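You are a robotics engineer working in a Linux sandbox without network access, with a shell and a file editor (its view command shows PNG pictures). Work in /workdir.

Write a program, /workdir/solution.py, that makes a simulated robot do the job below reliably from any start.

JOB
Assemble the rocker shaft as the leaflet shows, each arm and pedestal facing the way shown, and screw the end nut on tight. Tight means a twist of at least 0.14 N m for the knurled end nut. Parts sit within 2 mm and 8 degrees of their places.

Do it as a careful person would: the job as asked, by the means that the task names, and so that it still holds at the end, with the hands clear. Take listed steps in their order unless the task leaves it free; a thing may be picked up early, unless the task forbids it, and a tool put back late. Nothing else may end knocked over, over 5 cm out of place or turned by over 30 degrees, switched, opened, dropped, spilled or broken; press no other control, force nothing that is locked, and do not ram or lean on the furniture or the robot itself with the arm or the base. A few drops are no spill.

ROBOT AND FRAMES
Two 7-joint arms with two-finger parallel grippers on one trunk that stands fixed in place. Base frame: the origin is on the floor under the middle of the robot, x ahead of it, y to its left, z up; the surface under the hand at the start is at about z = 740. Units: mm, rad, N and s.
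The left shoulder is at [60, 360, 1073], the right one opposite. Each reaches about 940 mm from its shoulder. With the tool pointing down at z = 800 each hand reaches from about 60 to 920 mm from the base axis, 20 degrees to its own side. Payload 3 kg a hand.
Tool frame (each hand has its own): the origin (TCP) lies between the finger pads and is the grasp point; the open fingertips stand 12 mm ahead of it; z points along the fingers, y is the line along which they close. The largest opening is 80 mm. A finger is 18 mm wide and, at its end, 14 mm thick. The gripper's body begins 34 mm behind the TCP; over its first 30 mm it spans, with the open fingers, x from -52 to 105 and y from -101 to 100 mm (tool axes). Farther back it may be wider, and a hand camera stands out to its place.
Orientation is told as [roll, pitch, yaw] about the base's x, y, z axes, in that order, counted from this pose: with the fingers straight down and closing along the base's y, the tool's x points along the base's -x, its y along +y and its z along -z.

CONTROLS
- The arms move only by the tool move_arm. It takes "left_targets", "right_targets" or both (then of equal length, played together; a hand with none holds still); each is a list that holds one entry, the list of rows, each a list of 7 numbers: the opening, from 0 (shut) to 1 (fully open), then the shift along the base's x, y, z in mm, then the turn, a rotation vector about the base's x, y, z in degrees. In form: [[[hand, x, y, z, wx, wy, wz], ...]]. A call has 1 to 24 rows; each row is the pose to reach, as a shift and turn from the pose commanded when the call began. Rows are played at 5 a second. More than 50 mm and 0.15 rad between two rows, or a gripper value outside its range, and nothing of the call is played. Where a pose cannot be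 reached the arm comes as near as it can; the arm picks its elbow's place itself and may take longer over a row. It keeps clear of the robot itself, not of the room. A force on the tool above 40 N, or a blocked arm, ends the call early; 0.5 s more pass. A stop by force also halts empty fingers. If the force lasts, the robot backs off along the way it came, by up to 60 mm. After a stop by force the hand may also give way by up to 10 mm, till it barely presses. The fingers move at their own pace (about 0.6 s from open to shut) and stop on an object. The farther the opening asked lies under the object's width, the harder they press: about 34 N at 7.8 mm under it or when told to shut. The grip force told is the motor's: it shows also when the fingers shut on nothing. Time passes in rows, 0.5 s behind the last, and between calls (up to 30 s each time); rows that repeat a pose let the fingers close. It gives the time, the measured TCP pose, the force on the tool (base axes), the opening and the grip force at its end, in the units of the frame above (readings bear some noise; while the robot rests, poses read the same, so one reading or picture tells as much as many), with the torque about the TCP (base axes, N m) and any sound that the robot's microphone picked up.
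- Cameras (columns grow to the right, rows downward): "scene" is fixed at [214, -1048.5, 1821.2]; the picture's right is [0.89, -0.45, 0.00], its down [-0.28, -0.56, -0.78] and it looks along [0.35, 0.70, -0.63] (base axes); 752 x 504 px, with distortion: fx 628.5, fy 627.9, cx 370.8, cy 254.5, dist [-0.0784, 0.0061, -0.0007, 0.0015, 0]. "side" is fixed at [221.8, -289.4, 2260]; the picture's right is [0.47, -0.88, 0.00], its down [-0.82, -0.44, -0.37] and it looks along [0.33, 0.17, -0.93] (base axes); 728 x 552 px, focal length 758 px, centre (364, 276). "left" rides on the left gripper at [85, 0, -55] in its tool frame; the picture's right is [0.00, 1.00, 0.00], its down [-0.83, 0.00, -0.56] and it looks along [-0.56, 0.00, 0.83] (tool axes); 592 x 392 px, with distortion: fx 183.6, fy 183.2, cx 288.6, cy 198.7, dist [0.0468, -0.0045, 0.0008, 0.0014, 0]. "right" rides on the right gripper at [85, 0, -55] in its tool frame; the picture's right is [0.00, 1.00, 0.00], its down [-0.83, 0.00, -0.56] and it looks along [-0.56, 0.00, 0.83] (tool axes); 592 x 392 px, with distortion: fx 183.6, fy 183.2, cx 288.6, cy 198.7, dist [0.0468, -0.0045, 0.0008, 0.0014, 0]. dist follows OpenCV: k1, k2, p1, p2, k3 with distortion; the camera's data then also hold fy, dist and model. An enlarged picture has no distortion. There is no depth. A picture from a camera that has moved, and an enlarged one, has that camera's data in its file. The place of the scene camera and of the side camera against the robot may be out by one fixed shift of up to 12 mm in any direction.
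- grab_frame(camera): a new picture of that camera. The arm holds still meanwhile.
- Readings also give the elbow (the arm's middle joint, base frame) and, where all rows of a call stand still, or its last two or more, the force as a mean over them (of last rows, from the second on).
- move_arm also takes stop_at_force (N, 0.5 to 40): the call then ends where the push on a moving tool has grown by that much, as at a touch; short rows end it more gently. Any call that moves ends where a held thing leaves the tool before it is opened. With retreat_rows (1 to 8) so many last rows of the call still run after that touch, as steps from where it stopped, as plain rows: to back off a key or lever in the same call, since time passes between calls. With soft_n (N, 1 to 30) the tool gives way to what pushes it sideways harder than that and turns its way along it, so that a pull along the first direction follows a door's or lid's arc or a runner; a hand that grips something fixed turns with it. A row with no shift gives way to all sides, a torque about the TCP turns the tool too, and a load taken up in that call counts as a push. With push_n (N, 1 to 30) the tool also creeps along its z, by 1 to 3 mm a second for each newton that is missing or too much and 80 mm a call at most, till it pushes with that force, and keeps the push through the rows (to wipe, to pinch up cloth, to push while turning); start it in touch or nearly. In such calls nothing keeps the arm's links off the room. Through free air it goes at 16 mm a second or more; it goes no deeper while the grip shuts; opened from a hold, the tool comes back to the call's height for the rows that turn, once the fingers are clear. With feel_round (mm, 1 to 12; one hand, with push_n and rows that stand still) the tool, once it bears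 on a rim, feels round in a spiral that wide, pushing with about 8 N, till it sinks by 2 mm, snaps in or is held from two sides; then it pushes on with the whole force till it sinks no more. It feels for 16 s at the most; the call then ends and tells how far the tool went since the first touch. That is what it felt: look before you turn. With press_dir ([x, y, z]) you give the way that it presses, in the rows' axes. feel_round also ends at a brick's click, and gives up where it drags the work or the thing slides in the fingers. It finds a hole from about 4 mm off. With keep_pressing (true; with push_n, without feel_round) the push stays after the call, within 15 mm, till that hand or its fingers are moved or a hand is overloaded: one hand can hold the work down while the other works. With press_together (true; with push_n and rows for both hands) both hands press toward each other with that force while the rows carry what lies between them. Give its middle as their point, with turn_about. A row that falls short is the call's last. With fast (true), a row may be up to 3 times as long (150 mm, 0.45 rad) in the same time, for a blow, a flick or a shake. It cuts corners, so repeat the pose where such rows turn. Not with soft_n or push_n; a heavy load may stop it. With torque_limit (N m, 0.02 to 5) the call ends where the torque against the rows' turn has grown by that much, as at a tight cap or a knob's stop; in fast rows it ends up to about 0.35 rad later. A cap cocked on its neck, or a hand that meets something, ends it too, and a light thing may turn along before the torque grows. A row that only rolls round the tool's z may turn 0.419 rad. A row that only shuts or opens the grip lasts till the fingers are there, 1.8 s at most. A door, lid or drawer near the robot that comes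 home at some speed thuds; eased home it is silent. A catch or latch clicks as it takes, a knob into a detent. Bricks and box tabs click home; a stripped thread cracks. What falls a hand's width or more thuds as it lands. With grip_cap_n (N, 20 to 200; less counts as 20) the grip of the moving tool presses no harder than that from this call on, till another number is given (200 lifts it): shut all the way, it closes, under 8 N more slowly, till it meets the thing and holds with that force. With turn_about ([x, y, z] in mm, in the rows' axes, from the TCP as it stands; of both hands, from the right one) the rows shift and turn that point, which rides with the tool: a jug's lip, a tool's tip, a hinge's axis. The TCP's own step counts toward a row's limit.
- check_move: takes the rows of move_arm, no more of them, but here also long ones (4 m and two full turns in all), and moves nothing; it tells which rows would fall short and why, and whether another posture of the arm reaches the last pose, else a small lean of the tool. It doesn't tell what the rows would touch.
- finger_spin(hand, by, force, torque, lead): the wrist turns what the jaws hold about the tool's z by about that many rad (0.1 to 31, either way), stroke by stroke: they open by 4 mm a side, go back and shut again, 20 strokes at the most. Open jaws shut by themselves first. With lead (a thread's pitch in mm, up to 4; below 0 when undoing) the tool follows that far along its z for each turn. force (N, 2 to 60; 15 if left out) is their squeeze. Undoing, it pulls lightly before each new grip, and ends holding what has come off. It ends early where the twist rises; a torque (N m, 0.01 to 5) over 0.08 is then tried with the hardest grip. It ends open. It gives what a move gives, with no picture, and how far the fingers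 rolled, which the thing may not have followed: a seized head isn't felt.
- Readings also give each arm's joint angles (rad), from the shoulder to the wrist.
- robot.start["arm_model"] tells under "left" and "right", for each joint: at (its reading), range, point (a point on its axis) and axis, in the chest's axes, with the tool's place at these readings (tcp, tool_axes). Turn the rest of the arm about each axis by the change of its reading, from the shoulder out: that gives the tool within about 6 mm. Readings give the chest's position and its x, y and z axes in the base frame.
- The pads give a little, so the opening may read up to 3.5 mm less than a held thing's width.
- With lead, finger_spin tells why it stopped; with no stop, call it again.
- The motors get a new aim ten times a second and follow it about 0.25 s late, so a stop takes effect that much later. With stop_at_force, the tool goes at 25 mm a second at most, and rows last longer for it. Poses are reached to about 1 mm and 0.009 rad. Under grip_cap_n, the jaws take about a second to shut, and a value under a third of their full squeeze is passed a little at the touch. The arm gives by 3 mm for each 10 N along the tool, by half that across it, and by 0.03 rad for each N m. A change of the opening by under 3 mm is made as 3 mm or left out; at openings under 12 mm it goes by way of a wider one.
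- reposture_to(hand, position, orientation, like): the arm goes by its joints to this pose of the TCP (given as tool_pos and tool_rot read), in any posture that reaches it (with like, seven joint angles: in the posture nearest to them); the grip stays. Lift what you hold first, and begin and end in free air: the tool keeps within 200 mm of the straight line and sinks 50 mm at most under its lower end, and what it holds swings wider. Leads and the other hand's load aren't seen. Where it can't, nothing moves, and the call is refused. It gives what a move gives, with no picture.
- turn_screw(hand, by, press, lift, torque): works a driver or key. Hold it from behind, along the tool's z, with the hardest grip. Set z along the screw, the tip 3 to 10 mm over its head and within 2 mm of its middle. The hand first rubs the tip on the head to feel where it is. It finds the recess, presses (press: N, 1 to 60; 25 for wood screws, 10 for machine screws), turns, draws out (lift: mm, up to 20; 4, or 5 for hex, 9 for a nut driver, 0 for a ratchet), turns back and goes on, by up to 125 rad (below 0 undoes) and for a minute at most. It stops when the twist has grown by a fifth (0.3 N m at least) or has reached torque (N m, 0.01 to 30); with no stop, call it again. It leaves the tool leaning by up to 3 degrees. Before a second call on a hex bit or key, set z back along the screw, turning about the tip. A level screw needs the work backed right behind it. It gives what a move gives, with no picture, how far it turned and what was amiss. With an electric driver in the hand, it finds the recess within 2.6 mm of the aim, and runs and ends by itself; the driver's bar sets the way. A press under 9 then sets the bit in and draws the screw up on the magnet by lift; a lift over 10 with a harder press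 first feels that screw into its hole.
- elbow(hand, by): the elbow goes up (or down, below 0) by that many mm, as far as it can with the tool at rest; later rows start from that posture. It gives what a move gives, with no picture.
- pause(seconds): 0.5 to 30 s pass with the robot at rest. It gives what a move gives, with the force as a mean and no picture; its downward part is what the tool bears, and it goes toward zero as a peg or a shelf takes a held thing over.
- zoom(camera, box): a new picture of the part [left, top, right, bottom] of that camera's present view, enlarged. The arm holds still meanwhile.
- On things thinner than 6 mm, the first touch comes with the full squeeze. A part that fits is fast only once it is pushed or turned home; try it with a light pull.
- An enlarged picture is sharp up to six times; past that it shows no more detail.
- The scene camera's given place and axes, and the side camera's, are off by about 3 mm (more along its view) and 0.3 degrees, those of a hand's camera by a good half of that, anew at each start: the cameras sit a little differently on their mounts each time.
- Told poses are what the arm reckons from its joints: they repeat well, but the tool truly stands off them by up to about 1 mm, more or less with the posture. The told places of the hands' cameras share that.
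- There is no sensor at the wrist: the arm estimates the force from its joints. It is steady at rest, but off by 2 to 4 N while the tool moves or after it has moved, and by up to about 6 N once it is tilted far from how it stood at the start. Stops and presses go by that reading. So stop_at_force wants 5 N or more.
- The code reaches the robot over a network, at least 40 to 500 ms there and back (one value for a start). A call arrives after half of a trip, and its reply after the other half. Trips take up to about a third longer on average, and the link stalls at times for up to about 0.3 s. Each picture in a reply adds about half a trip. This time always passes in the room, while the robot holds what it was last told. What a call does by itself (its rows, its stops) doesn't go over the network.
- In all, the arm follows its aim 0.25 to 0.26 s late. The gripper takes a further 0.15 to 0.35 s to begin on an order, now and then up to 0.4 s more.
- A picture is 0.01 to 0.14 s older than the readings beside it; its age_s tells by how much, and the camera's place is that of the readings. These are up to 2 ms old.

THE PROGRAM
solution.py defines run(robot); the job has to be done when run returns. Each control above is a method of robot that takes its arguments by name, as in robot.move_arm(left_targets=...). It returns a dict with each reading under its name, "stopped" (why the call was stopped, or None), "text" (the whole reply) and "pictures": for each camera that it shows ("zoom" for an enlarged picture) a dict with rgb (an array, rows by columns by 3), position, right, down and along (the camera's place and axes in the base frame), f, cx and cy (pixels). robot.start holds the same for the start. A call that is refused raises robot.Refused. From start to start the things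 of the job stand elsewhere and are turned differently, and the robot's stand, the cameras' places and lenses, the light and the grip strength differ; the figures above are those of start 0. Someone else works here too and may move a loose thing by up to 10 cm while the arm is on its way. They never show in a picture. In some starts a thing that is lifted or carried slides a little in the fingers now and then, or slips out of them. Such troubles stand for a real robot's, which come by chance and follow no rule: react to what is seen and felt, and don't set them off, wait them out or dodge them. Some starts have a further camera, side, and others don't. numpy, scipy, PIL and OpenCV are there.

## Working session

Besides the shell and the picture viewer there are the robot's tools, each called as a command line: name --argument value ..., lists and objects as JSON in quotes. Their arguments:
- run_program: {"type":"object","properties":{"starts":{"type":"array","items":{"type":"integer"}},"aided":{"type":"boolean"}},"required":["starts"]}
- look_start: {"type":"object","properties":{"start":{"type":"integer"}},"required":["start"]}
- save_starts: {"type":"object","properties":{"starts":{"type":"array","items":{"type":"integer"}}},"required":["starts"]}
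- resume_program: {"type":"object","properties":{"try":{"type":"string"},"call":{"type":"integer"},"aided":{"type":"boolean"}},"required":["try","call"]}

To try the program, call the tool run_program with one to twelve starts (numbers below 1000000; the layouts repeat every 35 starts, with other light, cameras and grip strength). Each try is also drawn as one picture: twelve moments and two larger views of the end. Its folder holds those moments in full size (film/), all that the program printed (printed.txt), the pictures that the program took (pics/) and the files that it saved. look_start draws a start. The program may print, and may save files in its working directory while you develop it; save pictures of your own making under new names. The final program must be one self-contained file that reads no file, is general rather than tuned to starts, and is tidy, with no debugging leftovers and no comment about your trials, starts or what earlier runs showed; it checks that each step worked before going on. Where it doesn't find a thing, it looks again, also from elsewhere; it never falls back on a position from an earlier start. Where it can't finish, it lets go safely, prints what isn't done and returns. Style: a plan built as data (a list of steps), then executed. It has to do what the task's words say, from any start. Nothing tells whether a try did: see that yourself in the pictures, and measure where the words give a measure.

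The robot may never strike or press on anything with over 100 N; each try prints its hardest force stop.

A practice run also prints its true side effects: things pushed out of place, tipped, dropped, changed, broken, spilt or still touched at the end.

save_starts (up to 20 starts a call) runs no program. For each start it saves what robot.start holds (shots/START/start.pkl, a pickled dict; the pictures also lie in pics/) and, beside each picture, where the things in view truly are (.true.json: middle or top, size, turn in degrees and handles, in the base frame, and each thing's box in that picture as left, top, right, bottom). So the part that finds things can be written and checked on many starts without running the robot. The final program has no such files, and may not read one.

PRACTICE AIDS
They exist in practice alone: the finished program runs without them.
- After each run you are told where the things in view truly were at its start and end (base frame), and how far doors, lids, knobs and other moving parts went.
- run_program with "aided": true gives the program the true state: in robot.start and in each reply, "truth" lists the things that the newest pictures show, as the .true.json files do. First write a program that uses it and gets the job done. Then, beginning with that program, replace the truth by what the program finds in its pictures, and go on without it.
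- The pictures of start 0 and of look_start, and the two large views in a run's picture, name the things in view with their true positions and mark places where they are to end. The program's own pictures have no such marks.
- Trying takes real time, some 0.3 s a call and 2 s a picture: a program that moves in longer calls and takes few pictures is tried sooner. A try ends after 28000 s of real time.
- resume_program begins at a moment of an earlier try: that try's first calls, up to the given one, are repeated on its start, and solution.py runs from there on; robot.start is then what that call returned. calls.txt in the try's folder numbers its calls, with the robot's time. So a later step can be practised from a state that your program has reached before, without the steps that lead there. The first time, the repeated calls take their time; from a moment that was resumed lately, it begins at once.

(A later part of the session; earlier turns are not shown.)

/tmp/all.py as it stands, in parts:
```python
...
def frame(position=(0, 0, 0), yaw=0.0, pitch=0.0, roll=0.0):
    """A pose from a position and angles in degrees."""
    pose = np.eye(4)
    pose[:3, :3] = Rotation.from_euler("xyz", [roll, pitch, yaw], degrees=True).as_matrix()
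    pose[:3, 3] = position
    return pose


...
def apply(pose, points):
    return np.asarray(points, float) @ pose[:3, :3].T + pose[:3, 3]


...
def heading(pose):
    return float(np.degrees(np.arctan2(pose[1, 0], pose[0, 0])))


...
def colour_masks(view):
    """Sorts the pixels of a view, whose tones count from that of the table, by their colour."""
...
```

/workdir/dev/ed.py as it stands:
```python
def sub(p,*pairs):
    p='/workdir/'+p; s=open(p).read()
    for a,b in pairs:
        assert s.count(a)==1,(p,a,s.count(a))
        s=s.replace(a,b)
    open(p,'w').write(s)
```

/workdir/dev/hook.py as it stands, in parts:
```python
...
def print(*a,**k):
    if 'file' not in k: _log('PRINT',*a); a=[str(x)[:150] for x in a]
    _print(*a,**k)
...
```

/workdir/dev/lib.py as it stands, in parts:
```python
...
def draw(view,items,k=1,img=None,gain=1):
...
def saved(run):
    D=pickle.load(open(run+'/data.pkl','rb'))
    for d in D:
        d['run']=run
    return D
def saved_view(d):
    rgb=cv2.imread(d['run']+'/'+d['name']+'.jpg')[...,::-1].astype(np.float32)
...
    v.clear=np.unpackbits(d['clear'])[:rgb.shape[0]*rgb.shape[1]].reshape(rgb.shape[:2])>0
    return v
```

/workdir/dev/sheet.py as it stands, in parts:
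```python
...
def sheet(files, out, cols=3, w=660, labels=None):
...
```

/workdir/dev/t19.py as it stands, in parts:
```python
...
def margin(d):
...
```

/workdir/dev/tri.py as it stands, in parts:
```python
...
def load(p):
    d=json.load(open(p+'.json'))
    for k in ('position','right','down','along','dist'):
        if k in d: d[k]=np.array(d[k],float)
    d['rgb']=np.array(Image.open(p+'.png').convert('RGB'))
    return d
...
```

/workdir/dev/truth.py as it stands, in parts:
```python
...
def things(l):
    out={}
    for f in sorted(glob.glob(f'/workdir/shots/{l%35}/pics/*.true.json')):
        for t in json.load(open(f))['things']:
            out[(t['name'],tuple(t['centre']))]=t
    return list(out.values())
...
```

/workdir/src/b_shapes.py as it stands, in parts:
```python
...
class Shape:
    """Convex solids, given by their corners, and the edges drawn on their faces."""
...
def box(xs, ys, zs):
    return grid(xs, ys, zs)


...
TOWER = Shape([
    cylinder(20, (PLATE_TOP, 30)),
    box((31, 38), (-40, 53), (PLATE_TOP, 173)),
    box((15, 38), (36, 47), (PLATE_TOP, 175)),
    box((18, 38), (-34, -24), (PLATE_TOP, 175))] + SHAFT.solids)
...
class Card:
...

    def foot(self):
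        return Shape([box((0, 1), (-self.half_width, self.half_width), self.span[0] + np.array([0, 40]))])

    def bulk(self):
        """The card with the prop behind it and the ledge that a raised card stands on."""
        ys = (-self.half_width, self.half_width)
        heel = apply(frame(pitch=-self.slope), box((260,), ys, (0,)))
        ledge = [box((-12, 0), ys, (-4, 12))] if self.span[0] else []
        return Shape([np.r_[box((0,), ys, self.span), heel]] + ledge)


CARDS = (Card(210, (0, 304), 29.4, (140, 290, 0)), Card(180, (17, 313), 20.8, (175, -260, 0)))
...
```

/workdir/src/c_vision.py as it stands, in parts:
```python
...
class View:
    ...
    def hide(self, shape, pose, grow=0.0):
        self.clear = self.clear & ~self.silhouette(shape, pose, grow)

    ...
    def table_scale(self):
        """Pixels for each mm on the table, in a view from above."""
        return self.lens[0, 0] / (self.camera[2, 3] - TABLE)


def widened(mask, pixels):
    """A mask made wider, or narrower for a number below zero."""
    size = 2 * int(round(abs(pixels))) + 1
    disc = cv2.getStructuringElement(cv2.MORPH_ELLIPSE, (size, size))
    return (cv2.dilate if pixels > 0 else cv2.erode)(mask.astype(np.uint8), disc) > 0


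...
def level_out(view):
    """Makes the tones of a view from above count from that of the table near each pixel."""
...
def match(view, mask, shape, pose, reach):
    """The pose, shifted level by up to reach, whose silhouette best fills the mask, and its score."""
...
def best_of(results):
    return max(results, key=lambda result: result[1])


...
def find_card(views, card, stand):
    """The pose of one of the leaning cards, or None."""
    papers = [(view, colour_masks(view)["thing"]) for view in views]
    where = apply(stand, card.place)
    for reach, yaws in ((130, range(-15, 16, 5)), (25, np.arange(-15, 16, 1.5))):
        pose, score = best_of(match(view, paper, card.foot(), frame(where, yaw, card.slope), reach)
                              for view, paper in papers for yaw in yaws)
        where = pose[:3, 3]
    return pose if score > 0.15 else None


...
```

```bash
cd /workdir; for f in build.py hook.py lib.py fake.py world.py ed.py e11.py t18.py t23.py; do echo "=== $f"; cat dev/$f; done; ls runs; ls runs/017_start105* | head -30
```

```text
=== build.py
import glob,os,sys
fs=sorted(glob.glob('/workdir/src/*.py'))
s='\n'.join(open(f).read().rstrip('\n')+'\n' for f in fs)
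for e in sys.argv[1:]: s+='\n\n'+open(e).read()
open('/workdir/solution.py','w').write(s)
=== hook.py
# ---- dev hooks: log to log.txt, keep data for offline work
import pickle as _pk, time as _tm, traceback as _tb
_CAP=1400; _LOG=open('log.txt','w'); _S={'t':0,'truth':{},'n':0,'calls':0}; _DATA=[]
_NAME={'shaft washer':'washer','red rocker arm':'red arm','blue rocker arm':'blue arm','shaft pedestal':'pedestal','spacer spring':'spring','knurled end nut':'end nut'}
def _log(*a): print('%4.0f c%d'%(_S['t'],_S['calls']),*a,file=_LOG,flush=True)
def _p(T):
    a=Rotation.from_matrix(T[:3,:3]*((-1,1,-1) if T[2,2]<-0.05 else 1)).as_euler('ZYX',degrees=True)
    return '(%.1f,%.1f,%.1f|%.0f,%.0f,%.0f)'%(*T[:3,3],*a)
def _truth():
    out=[]
    for t in _S['truth']:
        if t['name'] in _NAME:
            k=_NAME[t['name']]; o={'red arm':(6.3,2.2),'blue arm':(6.3,2.2),'pedestal':(0,-8)}.get(k,(0,0)); a=np.radians(t['yaw'])
            c=np.array(t['centre'][:2])+[o[0]*np.cos(a)-o[1]*np.sin(a),o[0]*np.sin(a)+o[1]*np.cos(a)]
            out.append((k,frame((*c,t['foot_top_z'][0]),t['yaw']+90)))
    return out
class _R:
    def __init__(s,r): s.r=r; s.start=r.start; s.Refused=r.Refused
    def __getattr__(s,n):
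        def f(**k):
            _S['calls']+=1
            if _S['calls']>_CAP: raise RuntimeError('call cap')
            r=getattr(s.r,n)(**k); _S['t']=r.get('t',_S['t']); _S['last']=r
            if n=='zoom':
                T=r.get('truth') or []; _S['truth']=T['things'] if isinstance(T,dict) else T; _S['seen']=_S.get('seen',[])+list(_S['truth'])
            if r['stopped']: _log('   stop:',n,r['stopped'][:90],*[(h[0],np.round(r[h+'_tool_pos'],1).tolist(),r.get(h+'_force')) for h in HANDS if h+'_targets' in k or k.get('hand')==h])
            if n in('finger_spin','reposture_to'): _log('  ',n,[l[:200] for l in r['text'].split('\n') if not l.startswith(('left','right','chest','t:'))])
            for l in r['text'].split('\n'):
                if 'sound' in l or 'thud' in l or 'crack' in l: _log('   heard:',l[:120])
            return r
        return f
def _wrap(cls,name,before=None,after=None):
    f=getattr(cls,name)
    def g(s,*a,**k):
        if before: before(s,*a,**k)
        r=f(s,*a,**k)
        if after: after(r,s,*a,**k)
        return r
    g.__name__=name; setattr(cls,name,g)
def _cmp(p):
    _S['truth']=_S.get('seen',[]); T=_truth()
    if not T: return ''
    k,q=min(T,key=lambda x:gap(x[1],p.pose)); e=(p.pose-q)[:3,3]
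    return 'err(%.1f,%.1f,%.0f|%.0f)%s'%(*e,wrapped(heading(p.pose)-heading(q))*p.kind.facing,'' if k==p.kind.name else ' IS '+k)
def _save(tag,view,**k):
    _S['n']+=1; n='v%03d_%s'%(_S['n'],tag)
    cv2.imwrite(n+'.jpg',(np.exp(view.tone+(4.45 if view.tone.mean()<2 else 0))-10).clip(0,255).astype(np.uint8)[...,::-1],[cv2.IMWRITE_JPEG_QUALITY,96])
    _DATA.append(dict(name=n,offset=4.45,camera=view.camera,lens=view.lens,clear=np.packbits(view.clear),truth=[t for t in _S.get('seen',[])],**k)); return n
def _noted(r,s,v,*a,**k):
    _log('  saw',_S['v'],*[f'{p.kind.name}{_p(p.pose)}{"" if p.is_upright() else "UPSET%d"%tilt(p.pose)}{_cmp(p)}' for p in r]); _S['seen']=[]
def _pre_note(s,v,*a,**k): _S['v']=_save('top',v,stand=s.stand,cards=[c[1] for c in s.cards],stack=[(p.kind.name,p.pose) for p in s.stack])
_wrap(Job,'note',_pre_note,_noted)
_wrap(Job,'take',lambda s,g:_log('TAKE',g.part.kind.name,g.hand.name,_p(g.pose),'open',g.opening,'cost %.1f'%g.cost,'to',_p(g.target@inverse(g.held))),lambda r,s,g:_log('  width',g.hand.width))
_wrap(Job,'slide',lambda s,w:_log('SLIDE',w.part.kind.name,w.hand.name,_p(w.pose),w.shift.round(),'cost %.1f clear %.0f'%(w.cost,s.room(w.part).check(w.hand.arm,w.pose[None],80)[0][0])))
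_wrap(Job,'look_over',lambda s,p:_log('look_over',np.round(p)))
_wrap(Job,'recover',lambda s,t:_log('RECOVER',[_p(h.pose) for h in s.hands]))
def _pre_load(s,h): _S['held']=h.load.pose.copy()
def _post_load(r,s,h):
    d=difference(np.eye(4),h.load.pose@inverse(_S['held']))
    _log('  load',_save('load',_S['close'],tool=h.pose,held=_S['held'],kind=h.load.kind.name,stand=s.stand),d[:3].round(1),np.degrees(d[3:]).round(1),'share %.2f'%_S['share'])
_wrap(Job,'look_at_load',_pre_load,_post_load)
_wrap(Hand,'close_up',None,lambda r,*a:_S.update(close=r))
_wrap(Job,'let_go',lambda s,h:_log('  let go',_p(h.pose),_p(h.pose@h.load.pose),'F',_S['last'].get(h.name+'_force')))
_wrap(Job,'stand_view',None,lambda r,s,h,*a:_S.update(sv=_save('stand',r,stand=s.stand,stack=[(p.kind.name,p.pose) for p in s.stack])))
_wrap(Job,'height_on_shaft',None,lambda r,s,k:_log('  seat',_S['sv'],k.name,r,np.round(s.shares[:24:3],1)))
_fit=fit
def fit(*a):
    r=_fit(*a); _S['share']=r[1]; return r
_wrap(Job,'make_room',lambda s:_log('stand',_p(s.stand),'cards',[_p(c[1]) for c in s.cards],len(s.loose)))
PLAN=[(getattr(Job,a.__name__),*r) for a,*r in PLAN]
_run=run; _print=print
def print(*a,**k):
    if 'file' not in k: _log('PRINT',*a); a=[str(x)[:150] for x in a]
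    _print(*a,**k)
def run(robot):
    t=_tm.time()
    try: _run(_R(robot))
    finally: _pk.dump(_DATA,open('data.pkl','wb')); _print('real %.0f s'%(_tm.time()-t))
=== lib.py
import glob,json,sys,time,pickle,os
sys.path.insert(0,'/workdir/dev')
def source(upto='z'):
    return '\n\n'.join(open(f).read() for f in sorted(glob.glob('/workdir/src/*.py')) if os.path.basename(f)[0]<=upto)
open('/tmp/all.py','w').write(source())
exec(compile(source(),'/tmp/all.py','exec'))
from sheet import sheet
from PIL import Image
def loadpic(p):
    d=json.load(open(p+'.json'))
    d['rgb']=np.array(Image.open(p+'.png').convert('RGB'))
    return d
def cam_of(d):
    c=np.eye(4); c[:3]=np.transpose([d[k] for k in ('right','down','along','position')]); return c
def lens_of(d): return np.array([[d['f'],0,d['cx']],[0,d['f'],d['cy']],[0,0,1.]])
def view_of(d):
    v=View(d['rgb'],cam_of(d),lens_of(d)); return v
def rgb_of(view): return (np.exp(view.tone+(4.45 if view.tone.mean()<2 else 0))-10).clip(0,255).astype(np.uint8)
def draw(view,items,k=1,img=None,gain=1):
    im=rgb_of(view) if img is None else img
    im=(im*float(gain)).clip(0,255).astype(np.uint8)
    im=cv2.resize(im,None,fx=k,fy=k,interpolation=cv2.INTER_CUBIC)
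    for it in items:
        shape,pose=it[:2]; col=it[2] if len(it)>2 else (0,255,0)
        p,n=outline(view,shape,pose,4/k)
        for u,v in (view.project(apply(pose,p))+0.5)*k-0.5: cv2.circle(im,(int(round(u)),int(round(v))),0 if k<2 else 1,col,-1)
    return im
def crop(im,view,P,half,k=1):
    u,v=((view.project(np.array(P,float))+.5)*k).astype(int); h=int(half*view.scale(np.array(P,float))*k)
    return cv2.getRectSubPix(im,(2*h,2*h),(float(u),float(v)))
def saved(run):
    D=pickle.load(open(run+'/data.pkl','rb'))
    for d in D:
        d['run']=run
    return D
def saved_view(d):
    rgb=cv2.imread(d['run']+'/'+d['name']+'.jpg')[...,::-1].astype(np.float32)
    v=View(rgb,d['camera'],d['lens']); v.tone=np.log(rgb+10)-d.get('offset',0)
    v.clear=np.unpackbits(d['clear'])[:rgb.shape[0]*rgb.shape[1]].reshape(rgb.shape[:2])>0
    return v
=== fake.py
from world import *
class FakeRobot:
    class Refused(Exception): pass
    def __init__(s,l): s.start=pickle.load(open(f'/workdir/shots/{l}/start.pkl','rb'))
def fake(l):
    H,stand,cards,P=world(l); job=Job(FakeRobot(l),STACK+['end nut']); job.stand=stand; job.cards=cards; job.loose=P
    job.pegs=[p.pose for p in P if p.kind.perch]
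    for h in job.hands: h.pose=h.rest
    return job
def ang(h,T): return h.arm.angles(T[None])[0].round().astype(int).tolist()
=== world.py
from t5 import *
CP=pickle.load(open('/workdir/dev/cards.pkl','rb'))
def world(l):
    st=pickle.load(open(f'/workdir/shots/{l}/start.pkl','rb'))
    H=[NS(name=h,arm=Kinematics(st['arm_model'][h],st['chest position']),mount=M,effort=lambda p:0) for h in HANDS]
    stand=frame((*ST[l],740)); P=[Part(KINDS[k],frame(c,y)) for k,c,y in truth.true_parts(l)]
    x,y,w=CP[l][0]
    cards=[(CARDS[0].bulk(),frame((x-8,y,740),w,29.4)),(CARDS[1].bulk(),frame((ST[l][0]+178,ST[l][1]-265,740),0,20.8))]
    return H,stand,cards,P
=== ed.py
def sub(p,*pairs):
    p='/workdir/'+p; s=open(p).read()
    for a,b in pairs:
        assert s.count(a)==1,(p,a,s.count(a))
        s=s.replace(a,b)
    open(p,'w').write(s)
=== e11.py
def run(robot):
    job=Job(robot,STACK); out=[]
    L,R=job.hands; L.go(L.rest)
    for h,P,angs in ((R,(480,-380,1080),((25,0,0),(115,-25,0),(-65,25,0),(-155,0,0))),):
        for a in angs:
            h.go(tool_frame(P,*a)); h.lift_elbow()
            p=robot.start['pictures']['scene']; c=np.eye(4); c[:3]=np.transpose([p[k] for k in('right','down','along','position')])
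            q=apply(inverse(c),apply(h.pose,(0,0,-110))); u=q[:2]/q[2]*p['f']+(p['cx'],p['cy'])
            z=robot.zoom(camera='scene',box=[int(u[0]-120),int(u[1]-95),int(u[0]+120),int(u[1]+95)])['pictures']['zoom']
            out.append((h.name,h.pose,h.joints,{k:z[k] for k in z}))
    _pk.dump(out,open('data.pkl','wb'))
=== t18.py
from lib import *
from multiprocessing import Pool
import collections
NAME={'shaft washer':'washer','red rocker arm':'red arm','blue rocker arm':'blue arm','shaft pedestal':'pedestal','spacer spring':'spring','knurled end nut':'end nut'}
def prep(d):
    v=saved_view(d)
    if d.get('offset'):
        for sh,p in [(TOWER,d['stand']),(BOLTS,d['stand'])]+[(c.bulk(),p) for c,p in zip(CARDS,d['cards'])]+[(KINDS[k].shape,p) for k,p in d['stack']]: v.hide(sh,p,3*v.table_scale())
        level_out(v)
    else:
        D=saved(d['run']); ref=saved_view(D[0 if d['camera'][1,3]>0 else 1]); ref.hide(STAND,d['stand'],4)
        for c,p in zip(CARDS,d['cards']): ref.hide(c.bulk(),p,4)
        v.hide(TOWER,d['stand'],3*v.table_scale()); v.hide(BOLTS,d['stand'],2*v.table_scale())
        for c,p in zip(CARDS,d['cards']): v.hide(c.bulk(),p,3*v.table_scale())
        for k,p in d['stack']: v.hide(KINDS[k].shape,p,3*v.table_scale())
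        w=v.tone[v.clear&~v.silhouette(PLATE,d['stand'])]
        v.tone=v.tone-np.median(w,axis=0); level_out(v)
    return v
def work(d):
    v=prep(d); clear=v.clear.copy(); t0=time.time()
    parts,_=find_parts(v,d['stand'],KINDS.values()); out=[]; T=[]
    truth=d['truth']
    if d['name'][:4]=='v002': truth=saved(d['run'])[0]['truth']
    for t in truth:
        if t['name'] in NAME and all(norm(np.subtract(t['centre'],u['centre']))>3 for u in T): T.append(t)
    used=set()
    for t in T:
        P=np.array(t['centre']); k=NAME[t['name']]
        if P[2]>770: continue
        vis=sample(clear,v.project(circle(16,P[2],*P[:2]))[None]).mean(); dist=norm(P-v.camera[:3,3])
        c=lambda p:apply(p.pose,{'red arm':(-2.2,6.3,9),'blue arm':(-2.2,6.3,9),'pedestal':(8,0,11)}.get(p.kind.name,(0,0,p.kind.height/2)))
        near=[p for p in parts if norm(c(p)[:2]-P[:2])<20]
        if not near:
            if vis>0.95: out.append(('miss',k,t['tilt'],dist,P,None))
            continue
        p=min(near,key=lambda p:norm(c(p)[:2]-P[:2])); used.add(id(p)); tl=min(t['tilt'],180-t['tilt']) if KINDS[k].two_faced else t['tilt']
        r='kind' if p.kind.name!=k else 'rest' if abs(p.kind.upset(p.pose)-tl)>20 or abs(c(p)[2]-P[2])>4 else 'off' if norm(c(p)[:2]-P[:2])>6 else 'ok'
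        if r=='ok' and p.kind.facing and t['tilt']==0 and abs(wrapped(heading(p.pose)-t['yaw']-90))>6: r='yaw'
        out.append((r,k,t['tilt'],dist,P,p))
    for p in parts:
        if id(p) not in used: out.append(('false',p.kind.name,0,norm(p.pose[:3,3]-v.camera[:3,3]),p.kind.middle(p.pose),p))
    res=[]
    for r,k,tl,dist,P,p in out:
        im=None
        if r!='ok':
            raw=saved_view(d); raw.clear=clear; im=rgb_of(raw); im[~clear]//=2
            im=crop(draw(raw,[(p.kind.shape,p.pose)] if p else [],2,im,1.3),raw,P,50,2)
        res.append((r,k,tl,dist,d['run'][-3:]+d['name'][:4],im,p and (p.kind.name,round(p.kind.upset(p.pose)))))
    return res,time.time()-t0
if __name__=='__main__':
    D=[]
    for pat in sys.argv[1:]:
        for run in sorted(glob.glob('../runs/'+pat)): D+=[d for d in saved(run)[:55] if d['name'][5:] in('top','close','far')]
    with Pool(2) as p: O=p.map(work,D,1)
    R=sum((o[0] for o in O),[]); print(len(D),'views, mean time',np.mean([o[1] for o in O]))
    for near in(1,0): print('near' if near else 'far',dict(collections.Counter(r[0] for r in R if (r[3]<400)==near)))
    B=sorted([r for r in R if r[0]!='ok'],key=lambda r:r[3])
    pickle.dump(B,open('/tmp/bad.pkl','wb'))
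    B=B[:50]; sheet([r[5] for r in B],'/tmp/a.png',10,200,[f'{r[4]} {r[0]} {r[1]} t{r[2]}\nd{r[3]:.0f} {r[6]}' for r in B])
=== t23.py
from fake import *
def probe(l,hn,pose,stand,opening=80,cards=None):
    job=fake(l); h=job.hands[HANDS.index(hn)]; room=Room([(STAND,stand)]+(cards or []))
    T=np.array([pose]); j,ok,fa=h.arm.solve(T); B=np.r_[placed(h.arm.hand_balls(opening),T)[0],fa[0]]; loc=np.r_[h.arm.hand_balls(opening),FOREARM_BALLS]
    c=room.clearance(B[:,None]); i=np.argsort(c)[:3]
    print(l,hn,ok,j.round(2),[(round(c[k],1),'F' if k>=len(B)-12 else 'H',loc[k].round().tolist(),B[k,:3].round().tolist()) for k in i])
if __name__=='__main__':
    for z in (900,880,868,850): probe(5,'left',tool_frame((740.1,51.2,z),171,-12,24),frame((670.2,69.5,740)))
    C=[(CARDS[0].bulk(),frame((866.4,232.6,740),-3,29.4)),(CARDS[1].bulk(),frame((896.5,-294.1,740),0,20.8))]
    probe(2,'right',tool_frame((904.2,-105.2,828.5),-162,33,15),frame((719,-30.4,740)),cards=C)
    probe(2,'right',tool_frame((877.3,-94.7,836.5),18,-31,-12),frame((719,-30.4,740)),cards=C)
    probe(2,'right',tool_frame((875.2,-94.1,830.6),9,-31,-3),frame((719,-30.4,740)),cards=C)
    for z in (929,954,967,975,995): probe(10,'right',tool_frame((722.8,-29.9,z),0,18,0),frame((721,-30,740)),28)
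003_start0
004_start0
005_start0
006_start0
007_start0
008_start35
008_start36
008_start37
008_start38
008_start39
008_start40
008_start41
008_start42
008_start43
008_start44
008_start45
008_start46
009_start28
010_start34
011_start28
012_start50
013_start50
013_start57
013_start63
014_start63
015_start63
016_start104
016_start71
016_start72
016_start73
016_start75
016_start77
016_start79
016_start82
016_start85
016_start88
016_start92
016_start98
017_start105
017_start106
017_start107
017_start108
017_start109
017_start110
017_start111
017_start112
017_start113
017_start114
017_start115
017_start116
018_start0
calls.txt
data.pkl
film
film.png
log.txt
pics
printed.txt
solution.py
v001_top.jpg
v002_top.jpg
v003_stand.jpg
v004_stand.jpg
v005_top.jpg
v006_top.jpg
v007_top.jpg
v008_top.jpg
v009_top.jpg
v010_top.jpg
v011_top.jpg
```

```bash
cd /workdir/dev; cat t24.py; echo ----; cat t5.py | head -60; echo ----; cat truth.py; echo; cat sheet.py; ls ../shots | head -80 | tr '\n' ' '; python3 - <<'E'
import json
d=json.load(open('/workdir/shots/0/pics/000_scene.true.json')) if __import__('os').path.exists('/workdir/shots/0/pics/000_scene.true.json') else None
print(json.dumps(d)[:3000])
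E
```

```text
from fake import *
job=fake(0); ims=[]
for hn,T,J,z in pickle.load(open(sorted(glob.glob('../runs/018*'))[-1]+'/data.pkl','rb')):
    h=job.hands[HANDS.index(hn)]; v=view_of(z); im=z['rgb'].copy()
    B=np.r_[placed(h.arm.hand_balls(80),T[None])[0],h.arm.solve(T[None])[2][0]]
    m=np.zeros(im.shape[:2],np.uint8)
    for b in B: cv2.circle(m,tuple(np.int32(v.project(b[:3]))),int(b[3]*v.scale(b[:3])),1,-1)
    cv2.drawContours(im,cv2.findContours(m,cv2.RETR_LIST,cv2.CHAIN_APPROX_NONE)[0],-1,(0,255,0),1)
    bx=box((-52,-28),(-16,16),(-44,-80)); q=np.int32(v.project(apply(T,bx)))
    for i,j in itertools.combinations(range(8),2):
        if np.count_nonzero(bx[i]-bx[j])==1: cv2.line(im,tuple(q[i]),tuple(q[j]),(255,0,0),1)
    ims.append(im)
sheet(ims,'/tmp/a.png',2,640)
----
from lib import *
import truth
from types import SimpleNamespace as NS
M=np.eye(4); M[:3]=np.transpose([[0,1,0],[-.8272,0,-.5619],[-.5619,0,.8272],[85,0,-55]])
ST=[(770,-80),(770,-80),(720,-30),(770,-30),(670,20),(670,70),(720,20),(670,20),(670,120),(670,-80),(720,-30),(670,70),(670,120),(670,-180),(670,20),(670,-80),(670,70),(670,-30),(670,20),(670,120),(670,-80),(670,-80),(720,70),(720,120),(720,70),(720,-30),(670,-80),(720,-30),(670,-80),(670,120),(720,-30),(670,70),(670,120),(670,70),(720,20)]
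if __name__=='__main__':
  for l in range(35):
    P=truth.true_parts(l); s=ST[l]
    print(l,s,' '.join(f"{k[:3]}({c[0]-s[0]:.0f},{c[1]-s[1]:.0f},{wrapped(y):.0f})" for k,c,y in P if c[0]-s[0]>-20 and k!='washer' or c[0]>780), len(P))
----
import json,glob,numpy as np
def things(l):
    out={}
    for f in sorted(glob.glob(f'/workdir/shots/{l%35}/pics/*.true.json')):
        for t in json.load(open(f))['things']:
            out[(t['name'],tuple(t['centre']))]=t
    return list(out.values())
KIND={'shaft washer':'washer','red rocker arm':'red arm','blue rocker arm':'blue arm','shaft pedestal':'pedestal','spacer spring':'spring','knurled end nut':'nut'}
if __name__=='__main__':
    for l in (7,12,15,17,18,22,26,28,34):
        print(l,' '.join(f"{KIND.get(t['name'],t['name'])[:3]}({t['centre'][0]:.0f},{t['centre'][1]:.0f},{t['yaw']:.0f})" for t in things(l)))
def true_parts(l):
    out=[]
    for t in things(l):
        if t['name'] in KIND:
            k=KIND[t['name']]; k='end nut' if k=='nut' else k
            o={'red arm':(6.3,2.2),'blue arm':(6.3,2.2),'pedestal':(0,-8)}.get(k,(0,0)); a=np.radians(t['yaw'])
            c=np.array(t['centre'][:2])+[o[0]*np.cos(a)-o[1]*np.sin(a),o[0]*np.sin(a)+o[1]*np.cos(a)]
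            out.append((k,(*c,t['foot_top_z'][0]),t['yaw']+90))
    return out

import sys, numpy as np
from PIL import Image, ImageDraw
def sheet(files, out, cols=3, w=660, labels=None):
    ims=[Image.open(f).convert('RGB') if isinstance(f,str) else Image.fromarray(f) for f in files]
    h=max(int(i.height*w/i.width) for i in ims)
    rows=(len(ims)+cols-1)//cols
    S=Image.new('RGB',(cols*w,rows*h))
    for k,i in enumerate(ims):
        j=i.resize((w,int(i.height*w/i.width)),Image.LANCZOS)
        ImageDraw.Draw(j).text((3,3),str(labels[k] if labels else (files[k] if isinstance(files[k],str) else k)),fill=(255,255,0))
        S.paste(j,((k%cols)*w,(k//cols)*h))
    S.save(out)
if __name__=='__main__':
    sheet(sys.argv[4:],sys.argv[1],int(sys.argv[2]),int(sys.argv[3]))
0 1 10 11 12 13 14 15 16 17 18 19 2 20 21 22 23 24 25 26 27 28 29 3 30 31 32 33 34 4 5 6 7 8 9 {"time_s": 0.0, "things": [{"name": "shaft washer", "centre": [834.0, -264.0, 756.0], "size": [28.0, 28.0, 3.0], "yaw": -80.0, "tilt": 0, "foot_top_z": [755.0, 758.0], "box": [455, 339, 468, 349]}, {"name": "red rocker arm", "centre": [630.0, 185.0, 749.0], "size": [80.0, 30.0, 18.0], "yaw": 54.0, "tilt": 0, "foot_top_z": [740.0, 758.0], "box": [298, 253, 306, 271]}, {"name": "shaft pedestal", "centre": [648.0, 74.0, 751.0], "size": [42.0, 44.0, 22.0], "yaw": -56.0, "tilt": 0, "foot_top_z": [740.0, 762.0], "box": [320, 278, 328, 290]}, {"name": "blue rocker arm", "centre": [583.0, 309.0, 749.0], "size": [80.0, 30.0, 18.0], "yaw": 149.0, "tilt": 0, "foot_top_z": [740.0, 758.0], "box": [258, 234, 287, 244]}, {"name": "shaft washer", "centre": [814.0, -203.0, 756.0], "size": [28.0, 28.0, 3.0], "yaw": -69.0, "tilt": 0, "foot_top_z": [755.0, 758.0], "box": [434, 325, 446, 334]}, {"name": "spacer spring", "centre":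 [710.0, 53.0, 752.0], "size": [23.0, 23.0, 24.0], "yaw": 49.0, "tilt": 0, "foot_top_z": [740.0, 764.0]}, {"name": "shaft washer", "centre": [777.0, -282.0, 756.0], "size": [28.0, 28.0, 3.0], "yaw": -72.0, "tilt": 0, "foot_top_z": [755.0, 758.0], "box": [438, 352, 451, 362]}, {"name": "blue rocker arm", "centre": [821.0, 79.0, 749.0], "size": [80.0, 30.0, 18.0], "yaw": 70.0, "tilt": 0, "foot_top_z": [740.0, 758.0], "box": [379, 251, 390, 273]}, {"name": "shaft pedestal", "centre": [613.0, -93.0, 751.0], "size": [42.0, 44.0, 22.0], "yaw": -67.0, "tilt": 0, "foot_top_z": [740.0, 762.0], "box": [334, 316, 356, 337]}, {"name": "red rocker arm", "centre": [536.0, 35.0, 749.0], "size": [80.0, 30.0, 18.0], "yaw": -141.0, "tilt": 0, "foot_top_z": [740.0, 758.0], "box": [279, 293, 303, 317]}, {"name": "shaft washer", "centre": [757.0, -222.0, 756.0], "size": [28.0, 28.0, 3.0], "yaw": -78.0, "tilt": 0, "foot_top_z": [755.0, 758.0], "box": [417, 338, 429, 347]}, {"name": "knurled end nut", "centre": [914.0, -177.0, 749.0], "size": [26.0, 26.0, 18.0], "yaw": 140.0, "tilt": 0, "foot_top_z": [740.0, 758.0], "box": [464, 306, 476, 318]}]}
```

```bash
cd /workdir; cut -c1-220 runs/017_start105/log.txt | tail -50
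```

```text
   3 c28   saw v001_top red arm(530.7,29.2,740.0|-49,-0,-0)err(-1.8,-0.1,-0|2) red arm(631.2,191.4,740.0|144,0,0)err(-0.7,0.0,0|0) blue arm(819.9,85.3,740.0|160,-0,0)err(-1.2,-0.3,-0|0) blue arm(575.3,310.0,740.0|-120,0,
   3 c28   saw v002_top red arm(631.7,197.8,740.0|144,-0,-0) red arm(531.4,33.1,740.0|-51,0,0) blue arm(575.2,318.1,740.0|-120,-0,-0) blue arm(822.5,91.1,740.0|161,0,-0) washer(814.9,-199.9,755.0|-0,0,-0) washer(834.3,-2
  20 c30    reposture_to []
  25 c33    reposture_to []
  34 c37    reposture_to []
  40 c40    reposture_to []
  41 c42 stand (770.5,-79.0,740.0|-1,0,0) cards ['(1027.3,164.2,740.0|0,29,0)', '(946.2,-341.3,740.0|2,21,0)'] 12
  47 c44    reposture_to []
  54 c47    reposture_to []
  56 c52   saw v005_top blue arm(820.5,84.9,740.0|161,0,-0)err(-0.6,-0.7,0|1)
  56 c52 TAKE blue arm left (819.7,85.2,758.9|71,0,-7) open 42.0 cost 6.9 to (479.8,-79.2,758.9|11,0,0)
  67 c57   width 25.5
  78 c61   let go (479.8,-79.2,757.2|11,0,0) (480.0,-80.0,738.3|101,0,-0) F [0.0, -0.2, 0.0]
  93 c67    reposture_to []
  99 c70    reposture_to []
 101 c75   saw v006_top end nut(915.0,-175.7,740.0|-0,-0,0)err(1.0,1.3,0|0)
 101 c75 SLIDE end nut right (868.8,-156.8,777.2|-126,51,-12) [ -25. -142.    0.] cost 8.5 clear 12
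 101 c75 PRINT make_room - the right hand has no clear route
 101 c75 RECOVER ['(399.7,519.7,1100.1|0,0,0)', '(821.3,-172.9,939.6|0,0,0)']
 108 c77 stand (770.5,-79.0,740.0|-1,0,0) cards ['(1027.3,164.2,740.0|0,29,0)', '(946.2,-341.3,740.0|2,21,0)'] 12
 112 c83   saw v007_top end nut(914.9,-175.8,740.0|-0,-0,0)err(0.9,1.2,0|0)
 112 c83 SLIDE end nut right (868.7,-156.9,777.2|-126,51,-12) [ -25. -142.    0.] cost 8.5 clear 12
 112 c83 PRINT make_room - the right hand has no clear route
 112 c83 RECOVER ['(399.7,519.7,1100.1|0,0,0)', '(820.0,-176.1,940.0|0,0,0)']
 119 c85 stand (770.5,-79.0,740.0|-1,0,0) cards ['(1027.3,164.2,740.0|0,29,0)', '(946.2,-341.3,740.0|2,21,0)'] 12
 123 c91   saw v008_top end nut(915.4,-175.6,740.0|0,-0,0)err(1.4,1.4,0|0)
 123 c91 SLIDE end nut right (869.3,-156.7,777.2|-126,51,-12) [ -25. -142.    0.] cost 8.5 clear 12
 123 c91 PRINT make_room - the right hand has no clear route
 123 c91 RECOVER ['(399.7,519.7,1100.1|0,0,0)', '(819.9,-175.2,940.4|0,0,-0)']
 130 c93 stand (770.5,-79.0,740.0|-1,0,0) cards ['(1027.3,164.2,740.0|0,29,0)', '(946.2,-341.3,740.0|2,21,0)'] 12
 135 c99   saw v009_top end nut(915.0,-175.9,740.0|0,-0,0)err(1.0,1.1,0|0)
 135 c99 SLIDE end nut right (868.9,-157.0,777.2|-126,51,-12) [ -25. -142.    0.] cost 8.5 clear 12
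 135 c99 PRINT make_room - the right hand has no clear route
 135 c99 RECOVER ['(399.7,519.7,1100.1|0,0,0)', '(821.2,-176.0,941.1|0,0,-0)']
 142 c101 stand (770.5,-79.0,740.0|-1,0,0) cards ['(1027.3,164.2,740.0|0,29,0)', '(946.2,-341.3,740.0|2,21,0)'] 12
 146 c107   saw v010_top end nut(915.3,-175.8,740.0|0,-0,0)err(1.3,1.2,0|0)
 146 c107 SLIDE end nut right (869.1,-156.9,777.2|-126,51,-12) [ -25. -142.    0.] cost 8.5 clear 12
 146 c107 PRINT make_room - the right hand has no clear route
 146 c107 RECOVER ['(399.7,519.7,1100.1|0,0,0)', '(820.4,-176.6,940.1|0,0,-0)']
 153 c109 stand (770.5,-79.0,740.0|-1,0,0) cards ['(1027.3,164.2,740.0|0,29,0)', '(946.2,-341.3,740.0|2,21,0)'] 12
 158 c115   saw v011_top end nut(915.8,-175.9,740.0|-0,-0,0)err(1.8,1.1,0|0)
 158 c115 SLIDE end nut right (869.7,-157.0,777.2|-126,51,-12) [ -23. -130.    0.] cost 8.8 clear 12
 158 c115 PRINT make_room - the right hand has no clear route
 158 c115 RECOVER ['(399.7,519.7,1100.1|0,0,0)', '(821.4,-175.6,940.8|0,-0,0)']
 172 c121    reposture_to []
 173 c122 PRINT Not done: make_room, thread washer, thread red arm, thread pedestal, thread blue arm, thread washer, thread spring, thread washer, thread blue arm, thread pedestal, thread red arm, thread washer, screw_on
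```

```bash
cd /workdir/dev; cat > t25.py <<'E'
from fake import *
def survey_views(run):
    D=saved(run); vs=[saved_view(d) for d in D[:2]]
    return D,vs
if __name__=='__main__':
    ims=[]
    for r in ('017_start105','017_start107','017_start113','017_start110'):
        D,vs=survey_views('../runs/'+r)
        v=vs[0]; im=rgb_of(v); m=colour_masks(v)['thing']
        w=(slice(0,520),slice(0,800))
        ims+=[im[w],np.dstack([m[w]*255]*3).astype(np.uint8)]
    sheet(ims,'/tmp/a.png',2,800)
E
OMP_NUM_THREADS=1 python3 t25.py
```

```text
(no output)
```

View /tmp/a.png

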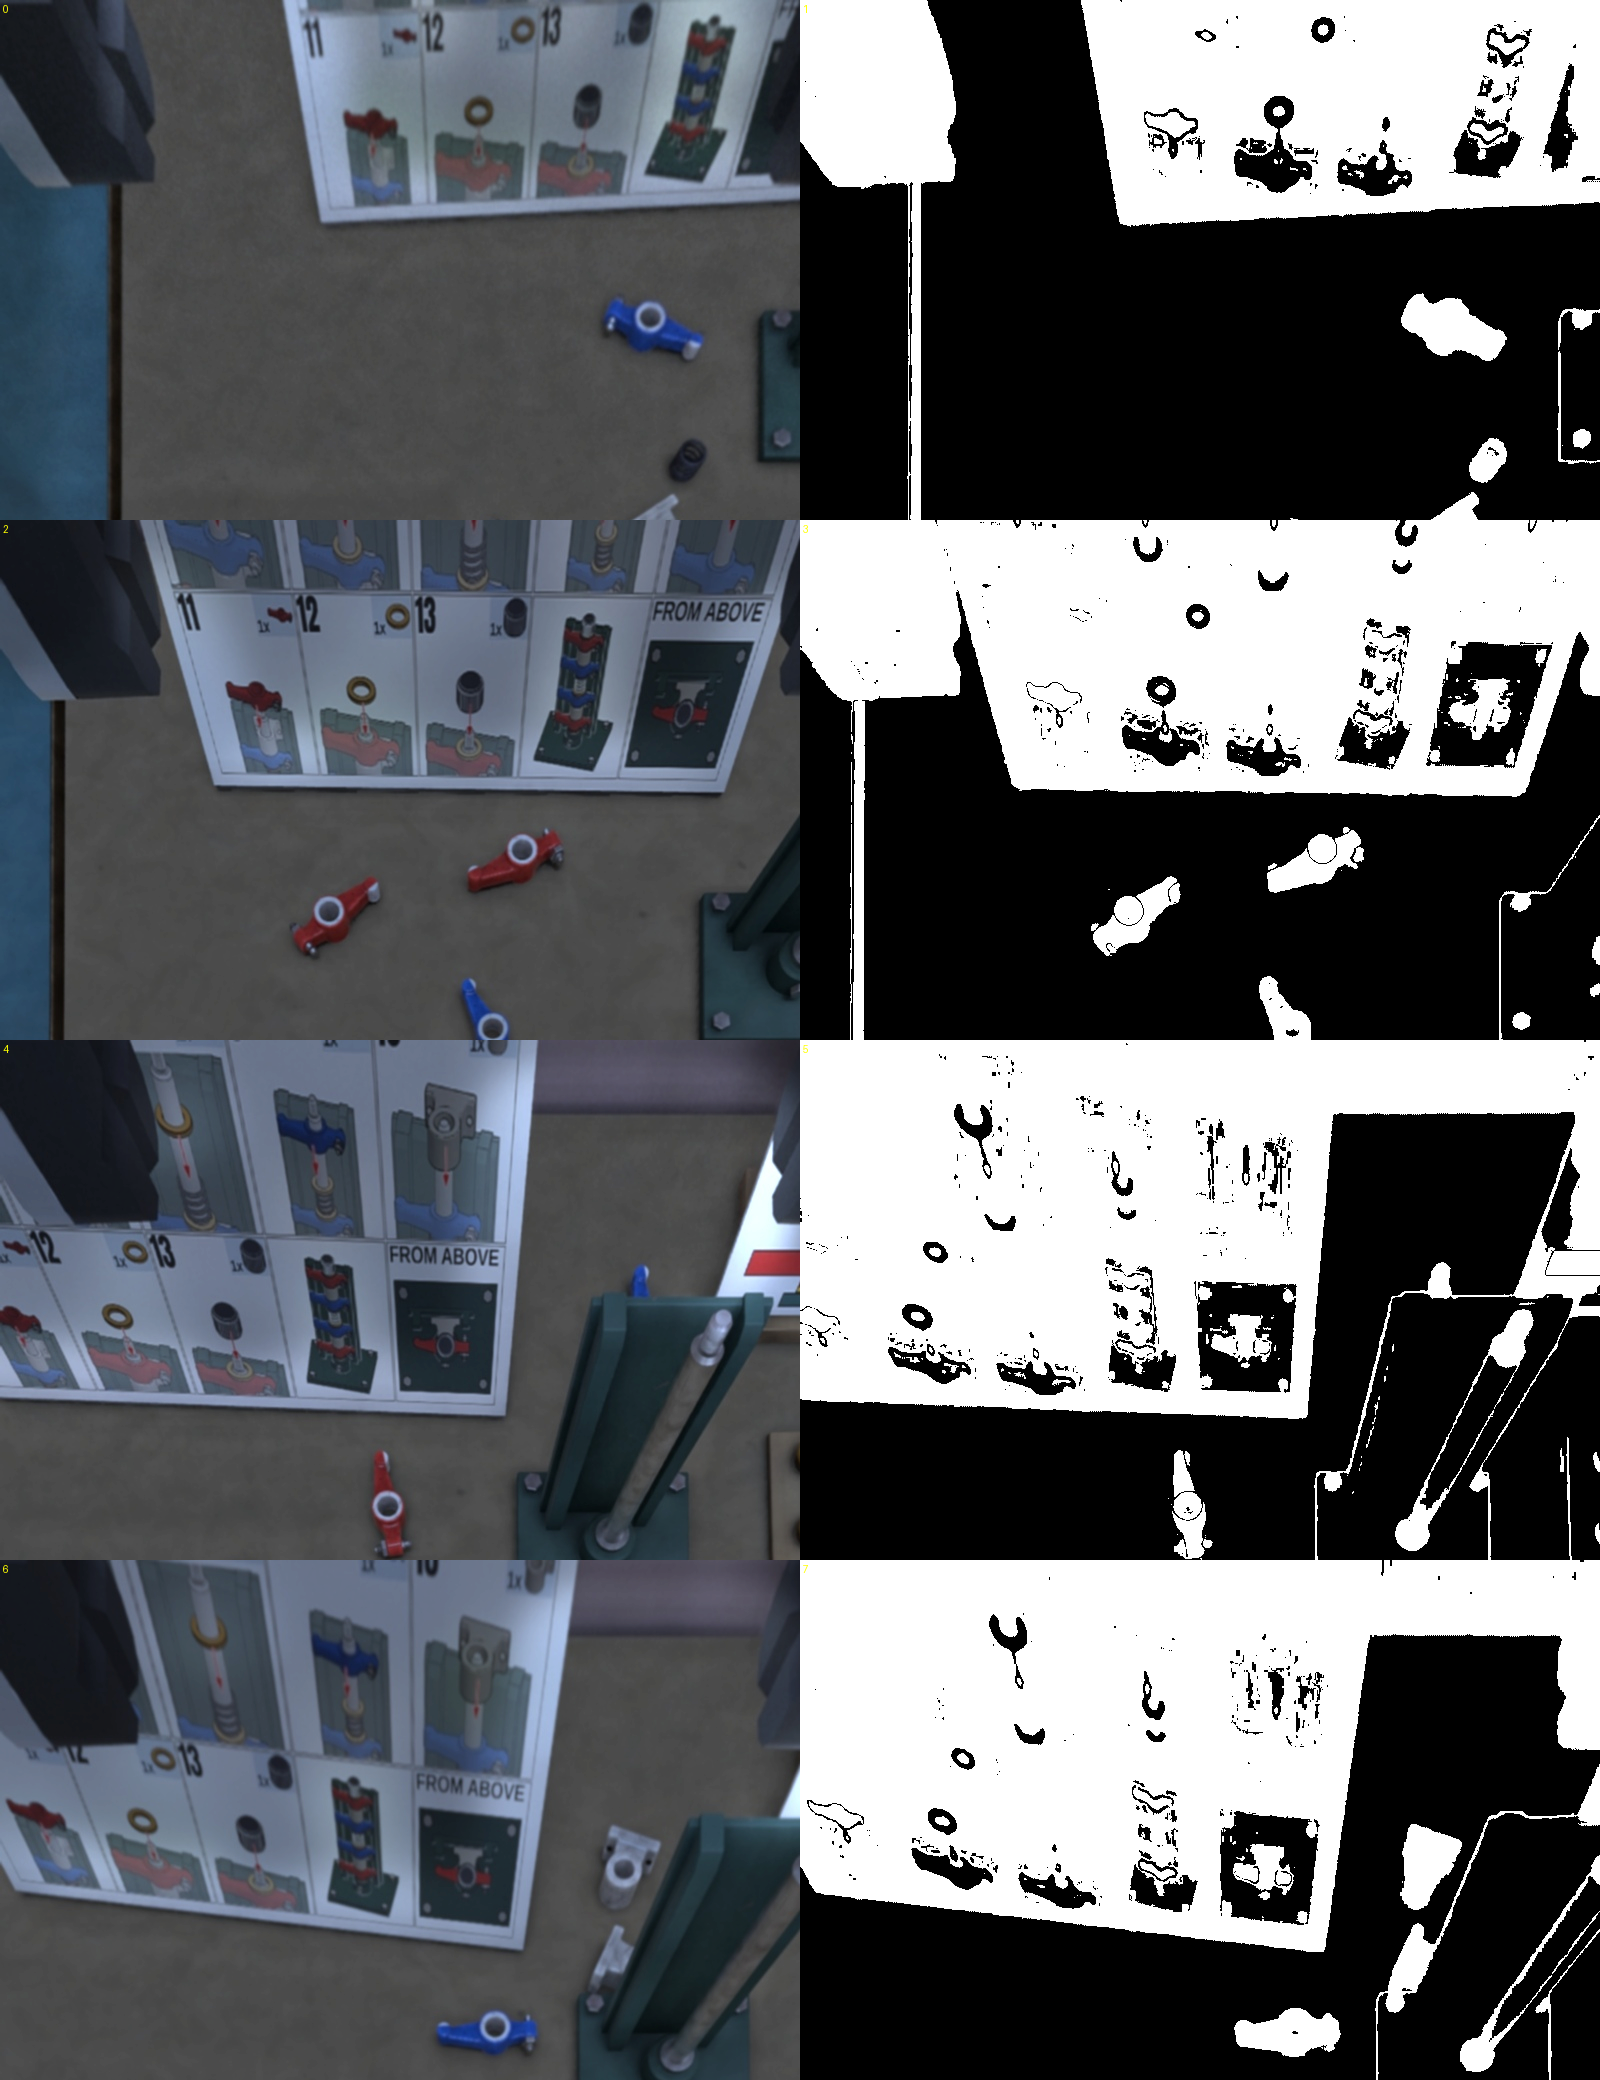

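```bash
cd /workdir/dev; python3 - <<'E'
from ed import sub
sub('src/b_shapes.py',('''    def foot(self):
        return Shape([box((0, 1), (-self.half_width, self.half_width), self.span[0] + np.array([0, 40]))])
''','''    def margin(self):
        """A band along the lower edge of its face and some way up both sides."""
        edge, low = self.half_width, self.span[0]
        return Shape([box((0, 0.1), (-edge, edge), (low, low + 8)),
                      *(box((0, 0.1), (way * edge, way * (edge - 7)), (low, low + 60)) for way in (-1, 1))])
'''))
sub('src/c_vision.py',('''    papers = [(view, colour_masks(view)["thing"]) for view in views]
    where = apply(stand, card.place)
    for reach, yaws in ((130, range(-15, 16, 5)), (25, np.arange(-15, 16, 1.5))):
        pose, score = best_of(match(view, paper, card.foot(), frame(where, yaw, card.slope), reach)
                              for view, paper in papers for yaw in yaws)
        where = pose[:3, 3]
    return pose if score > 0.15 else None
''','''    papers = [widened(widened(colour_masks(view)["thing"], 3), -3) for view in views]
    bands = [paper & ~widened(paper, -7 * view.table_scale()) for view, paper in zip(views, papers)]
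    where = apply(stand, card.place)
    for reach, yaws in ((150, range(-16, 17, 2)), (20, np.arange(-16, 17, 0.7))):
        pose, score = best_of(match(view, band, card.margin(), frame(where, yaw, card.slope), reach)
                              for view, band in zip(views, bands) for yaw in yaws)
        where = pose[:3, 3]
    find_card.score = score
    return pose if score > 0.15 else None
'''))
E
cat > t26.py <<'E'
from t25 import *
ims=[]; out={}
for run in sorted(glob.glob('../runs/017_*')+glob.glob('../runs/016_*')):
    D,vs=survey_views(run); n=int(run.split('start')[1]); l=n%35; stand=D[0]['stand']
    if not D[0].get('offset'):
        for v in vs: v.tone-=np.median(v.tone[v.clear],axis=0); level_out(v)
    for v in vs: v.hide(TOWER,stand,3)
    t=time.time(); res=[]
    for c in CARDS: p=find_card(vs,c,stand); res.append((p,find_card.score))
    tr=[(t['name'][:8],t['centre'],t['yaw']) for t in truth.things(l) if t['name'] not in truth.KIND and 'rack' not in t['name'] and 'stand' not in t['name']]
    print(n,l,[(None if p is None else (p[:2,3]-stand[:2,3]).round().tolist(),None if p is None else round(heading(p),1),round(s,2)) for p,s in res],res[0][0][:2,3].round(),tr,'%.1fs'%(time.time()-t))
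    out[l]=[p for p,s in res]
    for v,c,(p,s) in zip(vs,CARDS,res):
        if p is not None and len(ims)<24: ims.append(draw(v,[(c.margin(),p),(c.bulk(),p,(255,0,0))])[:560, :900] if v is vs[0] else draw(v,[(c.margin(),p),(c.bulk(),p,(255,0,0))])[:560,-900:])
pickle.dump(out,open('cards2.pkl','wb'))
sheet(ims,'/tmp/a.png',4,450)
E
OMP_NUM_THREADS=1 python3 t26.py
```

```text
104 34 [([151.0, 277.0], 0.1, 0.5), ([172.0, -268.0], -0.6, 0.58)] [877. 298.] [] 1.4s
71 1 [([153.0, 296.0], 0.8, 0.48), ([179.0, -262.0], 0.1, 0.4)] [924. 215.] [] 1.5s
72 2 [([157.0, 266.0], -0.6, 0.48), ([173.0, -264.0], -0.6, 0.55)] [880. 236.] [] 1.4s
73 3 [([145.0, 252.0], 2.9, 0.44), ([176.0, -264.0], -1.3, 0.46)] [917. 221.] [] 1.5s
75 5 [([128.0, 323.0], -6.2, 0.52), ([176.0, -265.0], 0.1, 0.58)] [798. 391.] [] 1.4s
77 7 [([123.0, 316.0], 2.2, 0.53), ([174.0, -265.0], -0.6, 0.61)] [794. 337.] [] 1.4s
79 9 [([98.0, 367.0], 2.2, 0.54), ([180.0, -261.0], -0.6, 0.58)] [767. 284.] [('leaflet', [859.0, 281.0, 873.0], -87.0)] 1.4s
82 12 [([154.0, 306.0], 1.5, 0.48), ([174.0, -267.0], -0.6, 0.58)] [823. 427.] [] 1.4s
85 15 [([147.0, 317.0], 1.5, 0.49), ([177.0, -263.0], 0.1, 0.57)] [818. 235.] [] 1.4s
88 18 [([85.0, 228.0], 8.5, 0.53), ([176.0, -265.0], -0.6, 0.59)] [756. 248.] [('leaflet', [854.0, 266.0, 873.0], -81.0)] 1.4s
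92 22 [([154.0, 283.0], 1.5, 0.46), ([174.0, -265.0], -0.6, 0.53)] [873. 354.] [] 1.5s
98 28 [([142.0, 285.0], -3.4, 0.51), ([178.0, -261.0], 0.1, 0.58)] [811. 202.] [] 1.5s
105 0 [([148.0, 221.0], 2.2, 0.44), ([177.0, -263.0], 0.1, 0.4)] [919. 144.] [] 1.5s
106 1 [([153.0, 296.0], 0.8, 0.43), ([173.0, -264.0], 0.1, 0.41)] [924. 217.] [] 1.5s
107 2 [([150.0, 260.0], -0.6, 0.48), ([174.0, -261.0], -0.6, 0.55)] [869. 229.] [] 1.4s
108 3 [([153.0, 253.0], 2.9, 0.47), ([175.0, -264.0], -0.6, 0.5)] [923. 224.] [] 1.5s
109 4 [([148.0, 334.0], -4.1, 0.52), ([178.0, -263.0], -0.6, 0.57)] [821. 354.] [('leaflet', [914.0, 341.0, 873.0], -94.0)] 1.4s
110 5 [([125.0, 321.0], -6.2, 0.51), ([175.0, -266.0], -0.6, 0.61)] [795. 391.] [] 1.4s
111 6 [([158.0, 311.0], -2.0, 0.44), ([175.0, -264.0], -1.3, 0.58)] [878. 332.] [] 1.4s
112 7 [([121.0, 315.0], 2.2, 0.51), ([176.0, -265.0], -0.6, 0.61)] [792. 335.] [] 1.3s
113 8 [([121.0, 287.0], -2.0, 0.52), ([177.0, -266.0], 0.1, 0.62)] [791. 407.] [('leaflet', [887.0, 406.0, 873.0], -92.0)] 1.4s
114 9 [([94.0, 366.0], 2.2, 0.56), ([176.0, -262.0], -0.6, 0.61)] [765. 284.] [('leaflet', [859.0, 281.0, 873.0], -87.0)] 1.4s
115 10 [([127.0, 273.0], 0.8, 0.5), ([175.0, -264.0], -0.6, 0.51)] [850. 243.] [] 1.4s
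116 11 [([138.0, 263.0], -1.3, 0.53), ([175.0, -266.0], -0.6, 0.61)] [810. 335.] [] 1.4s
```

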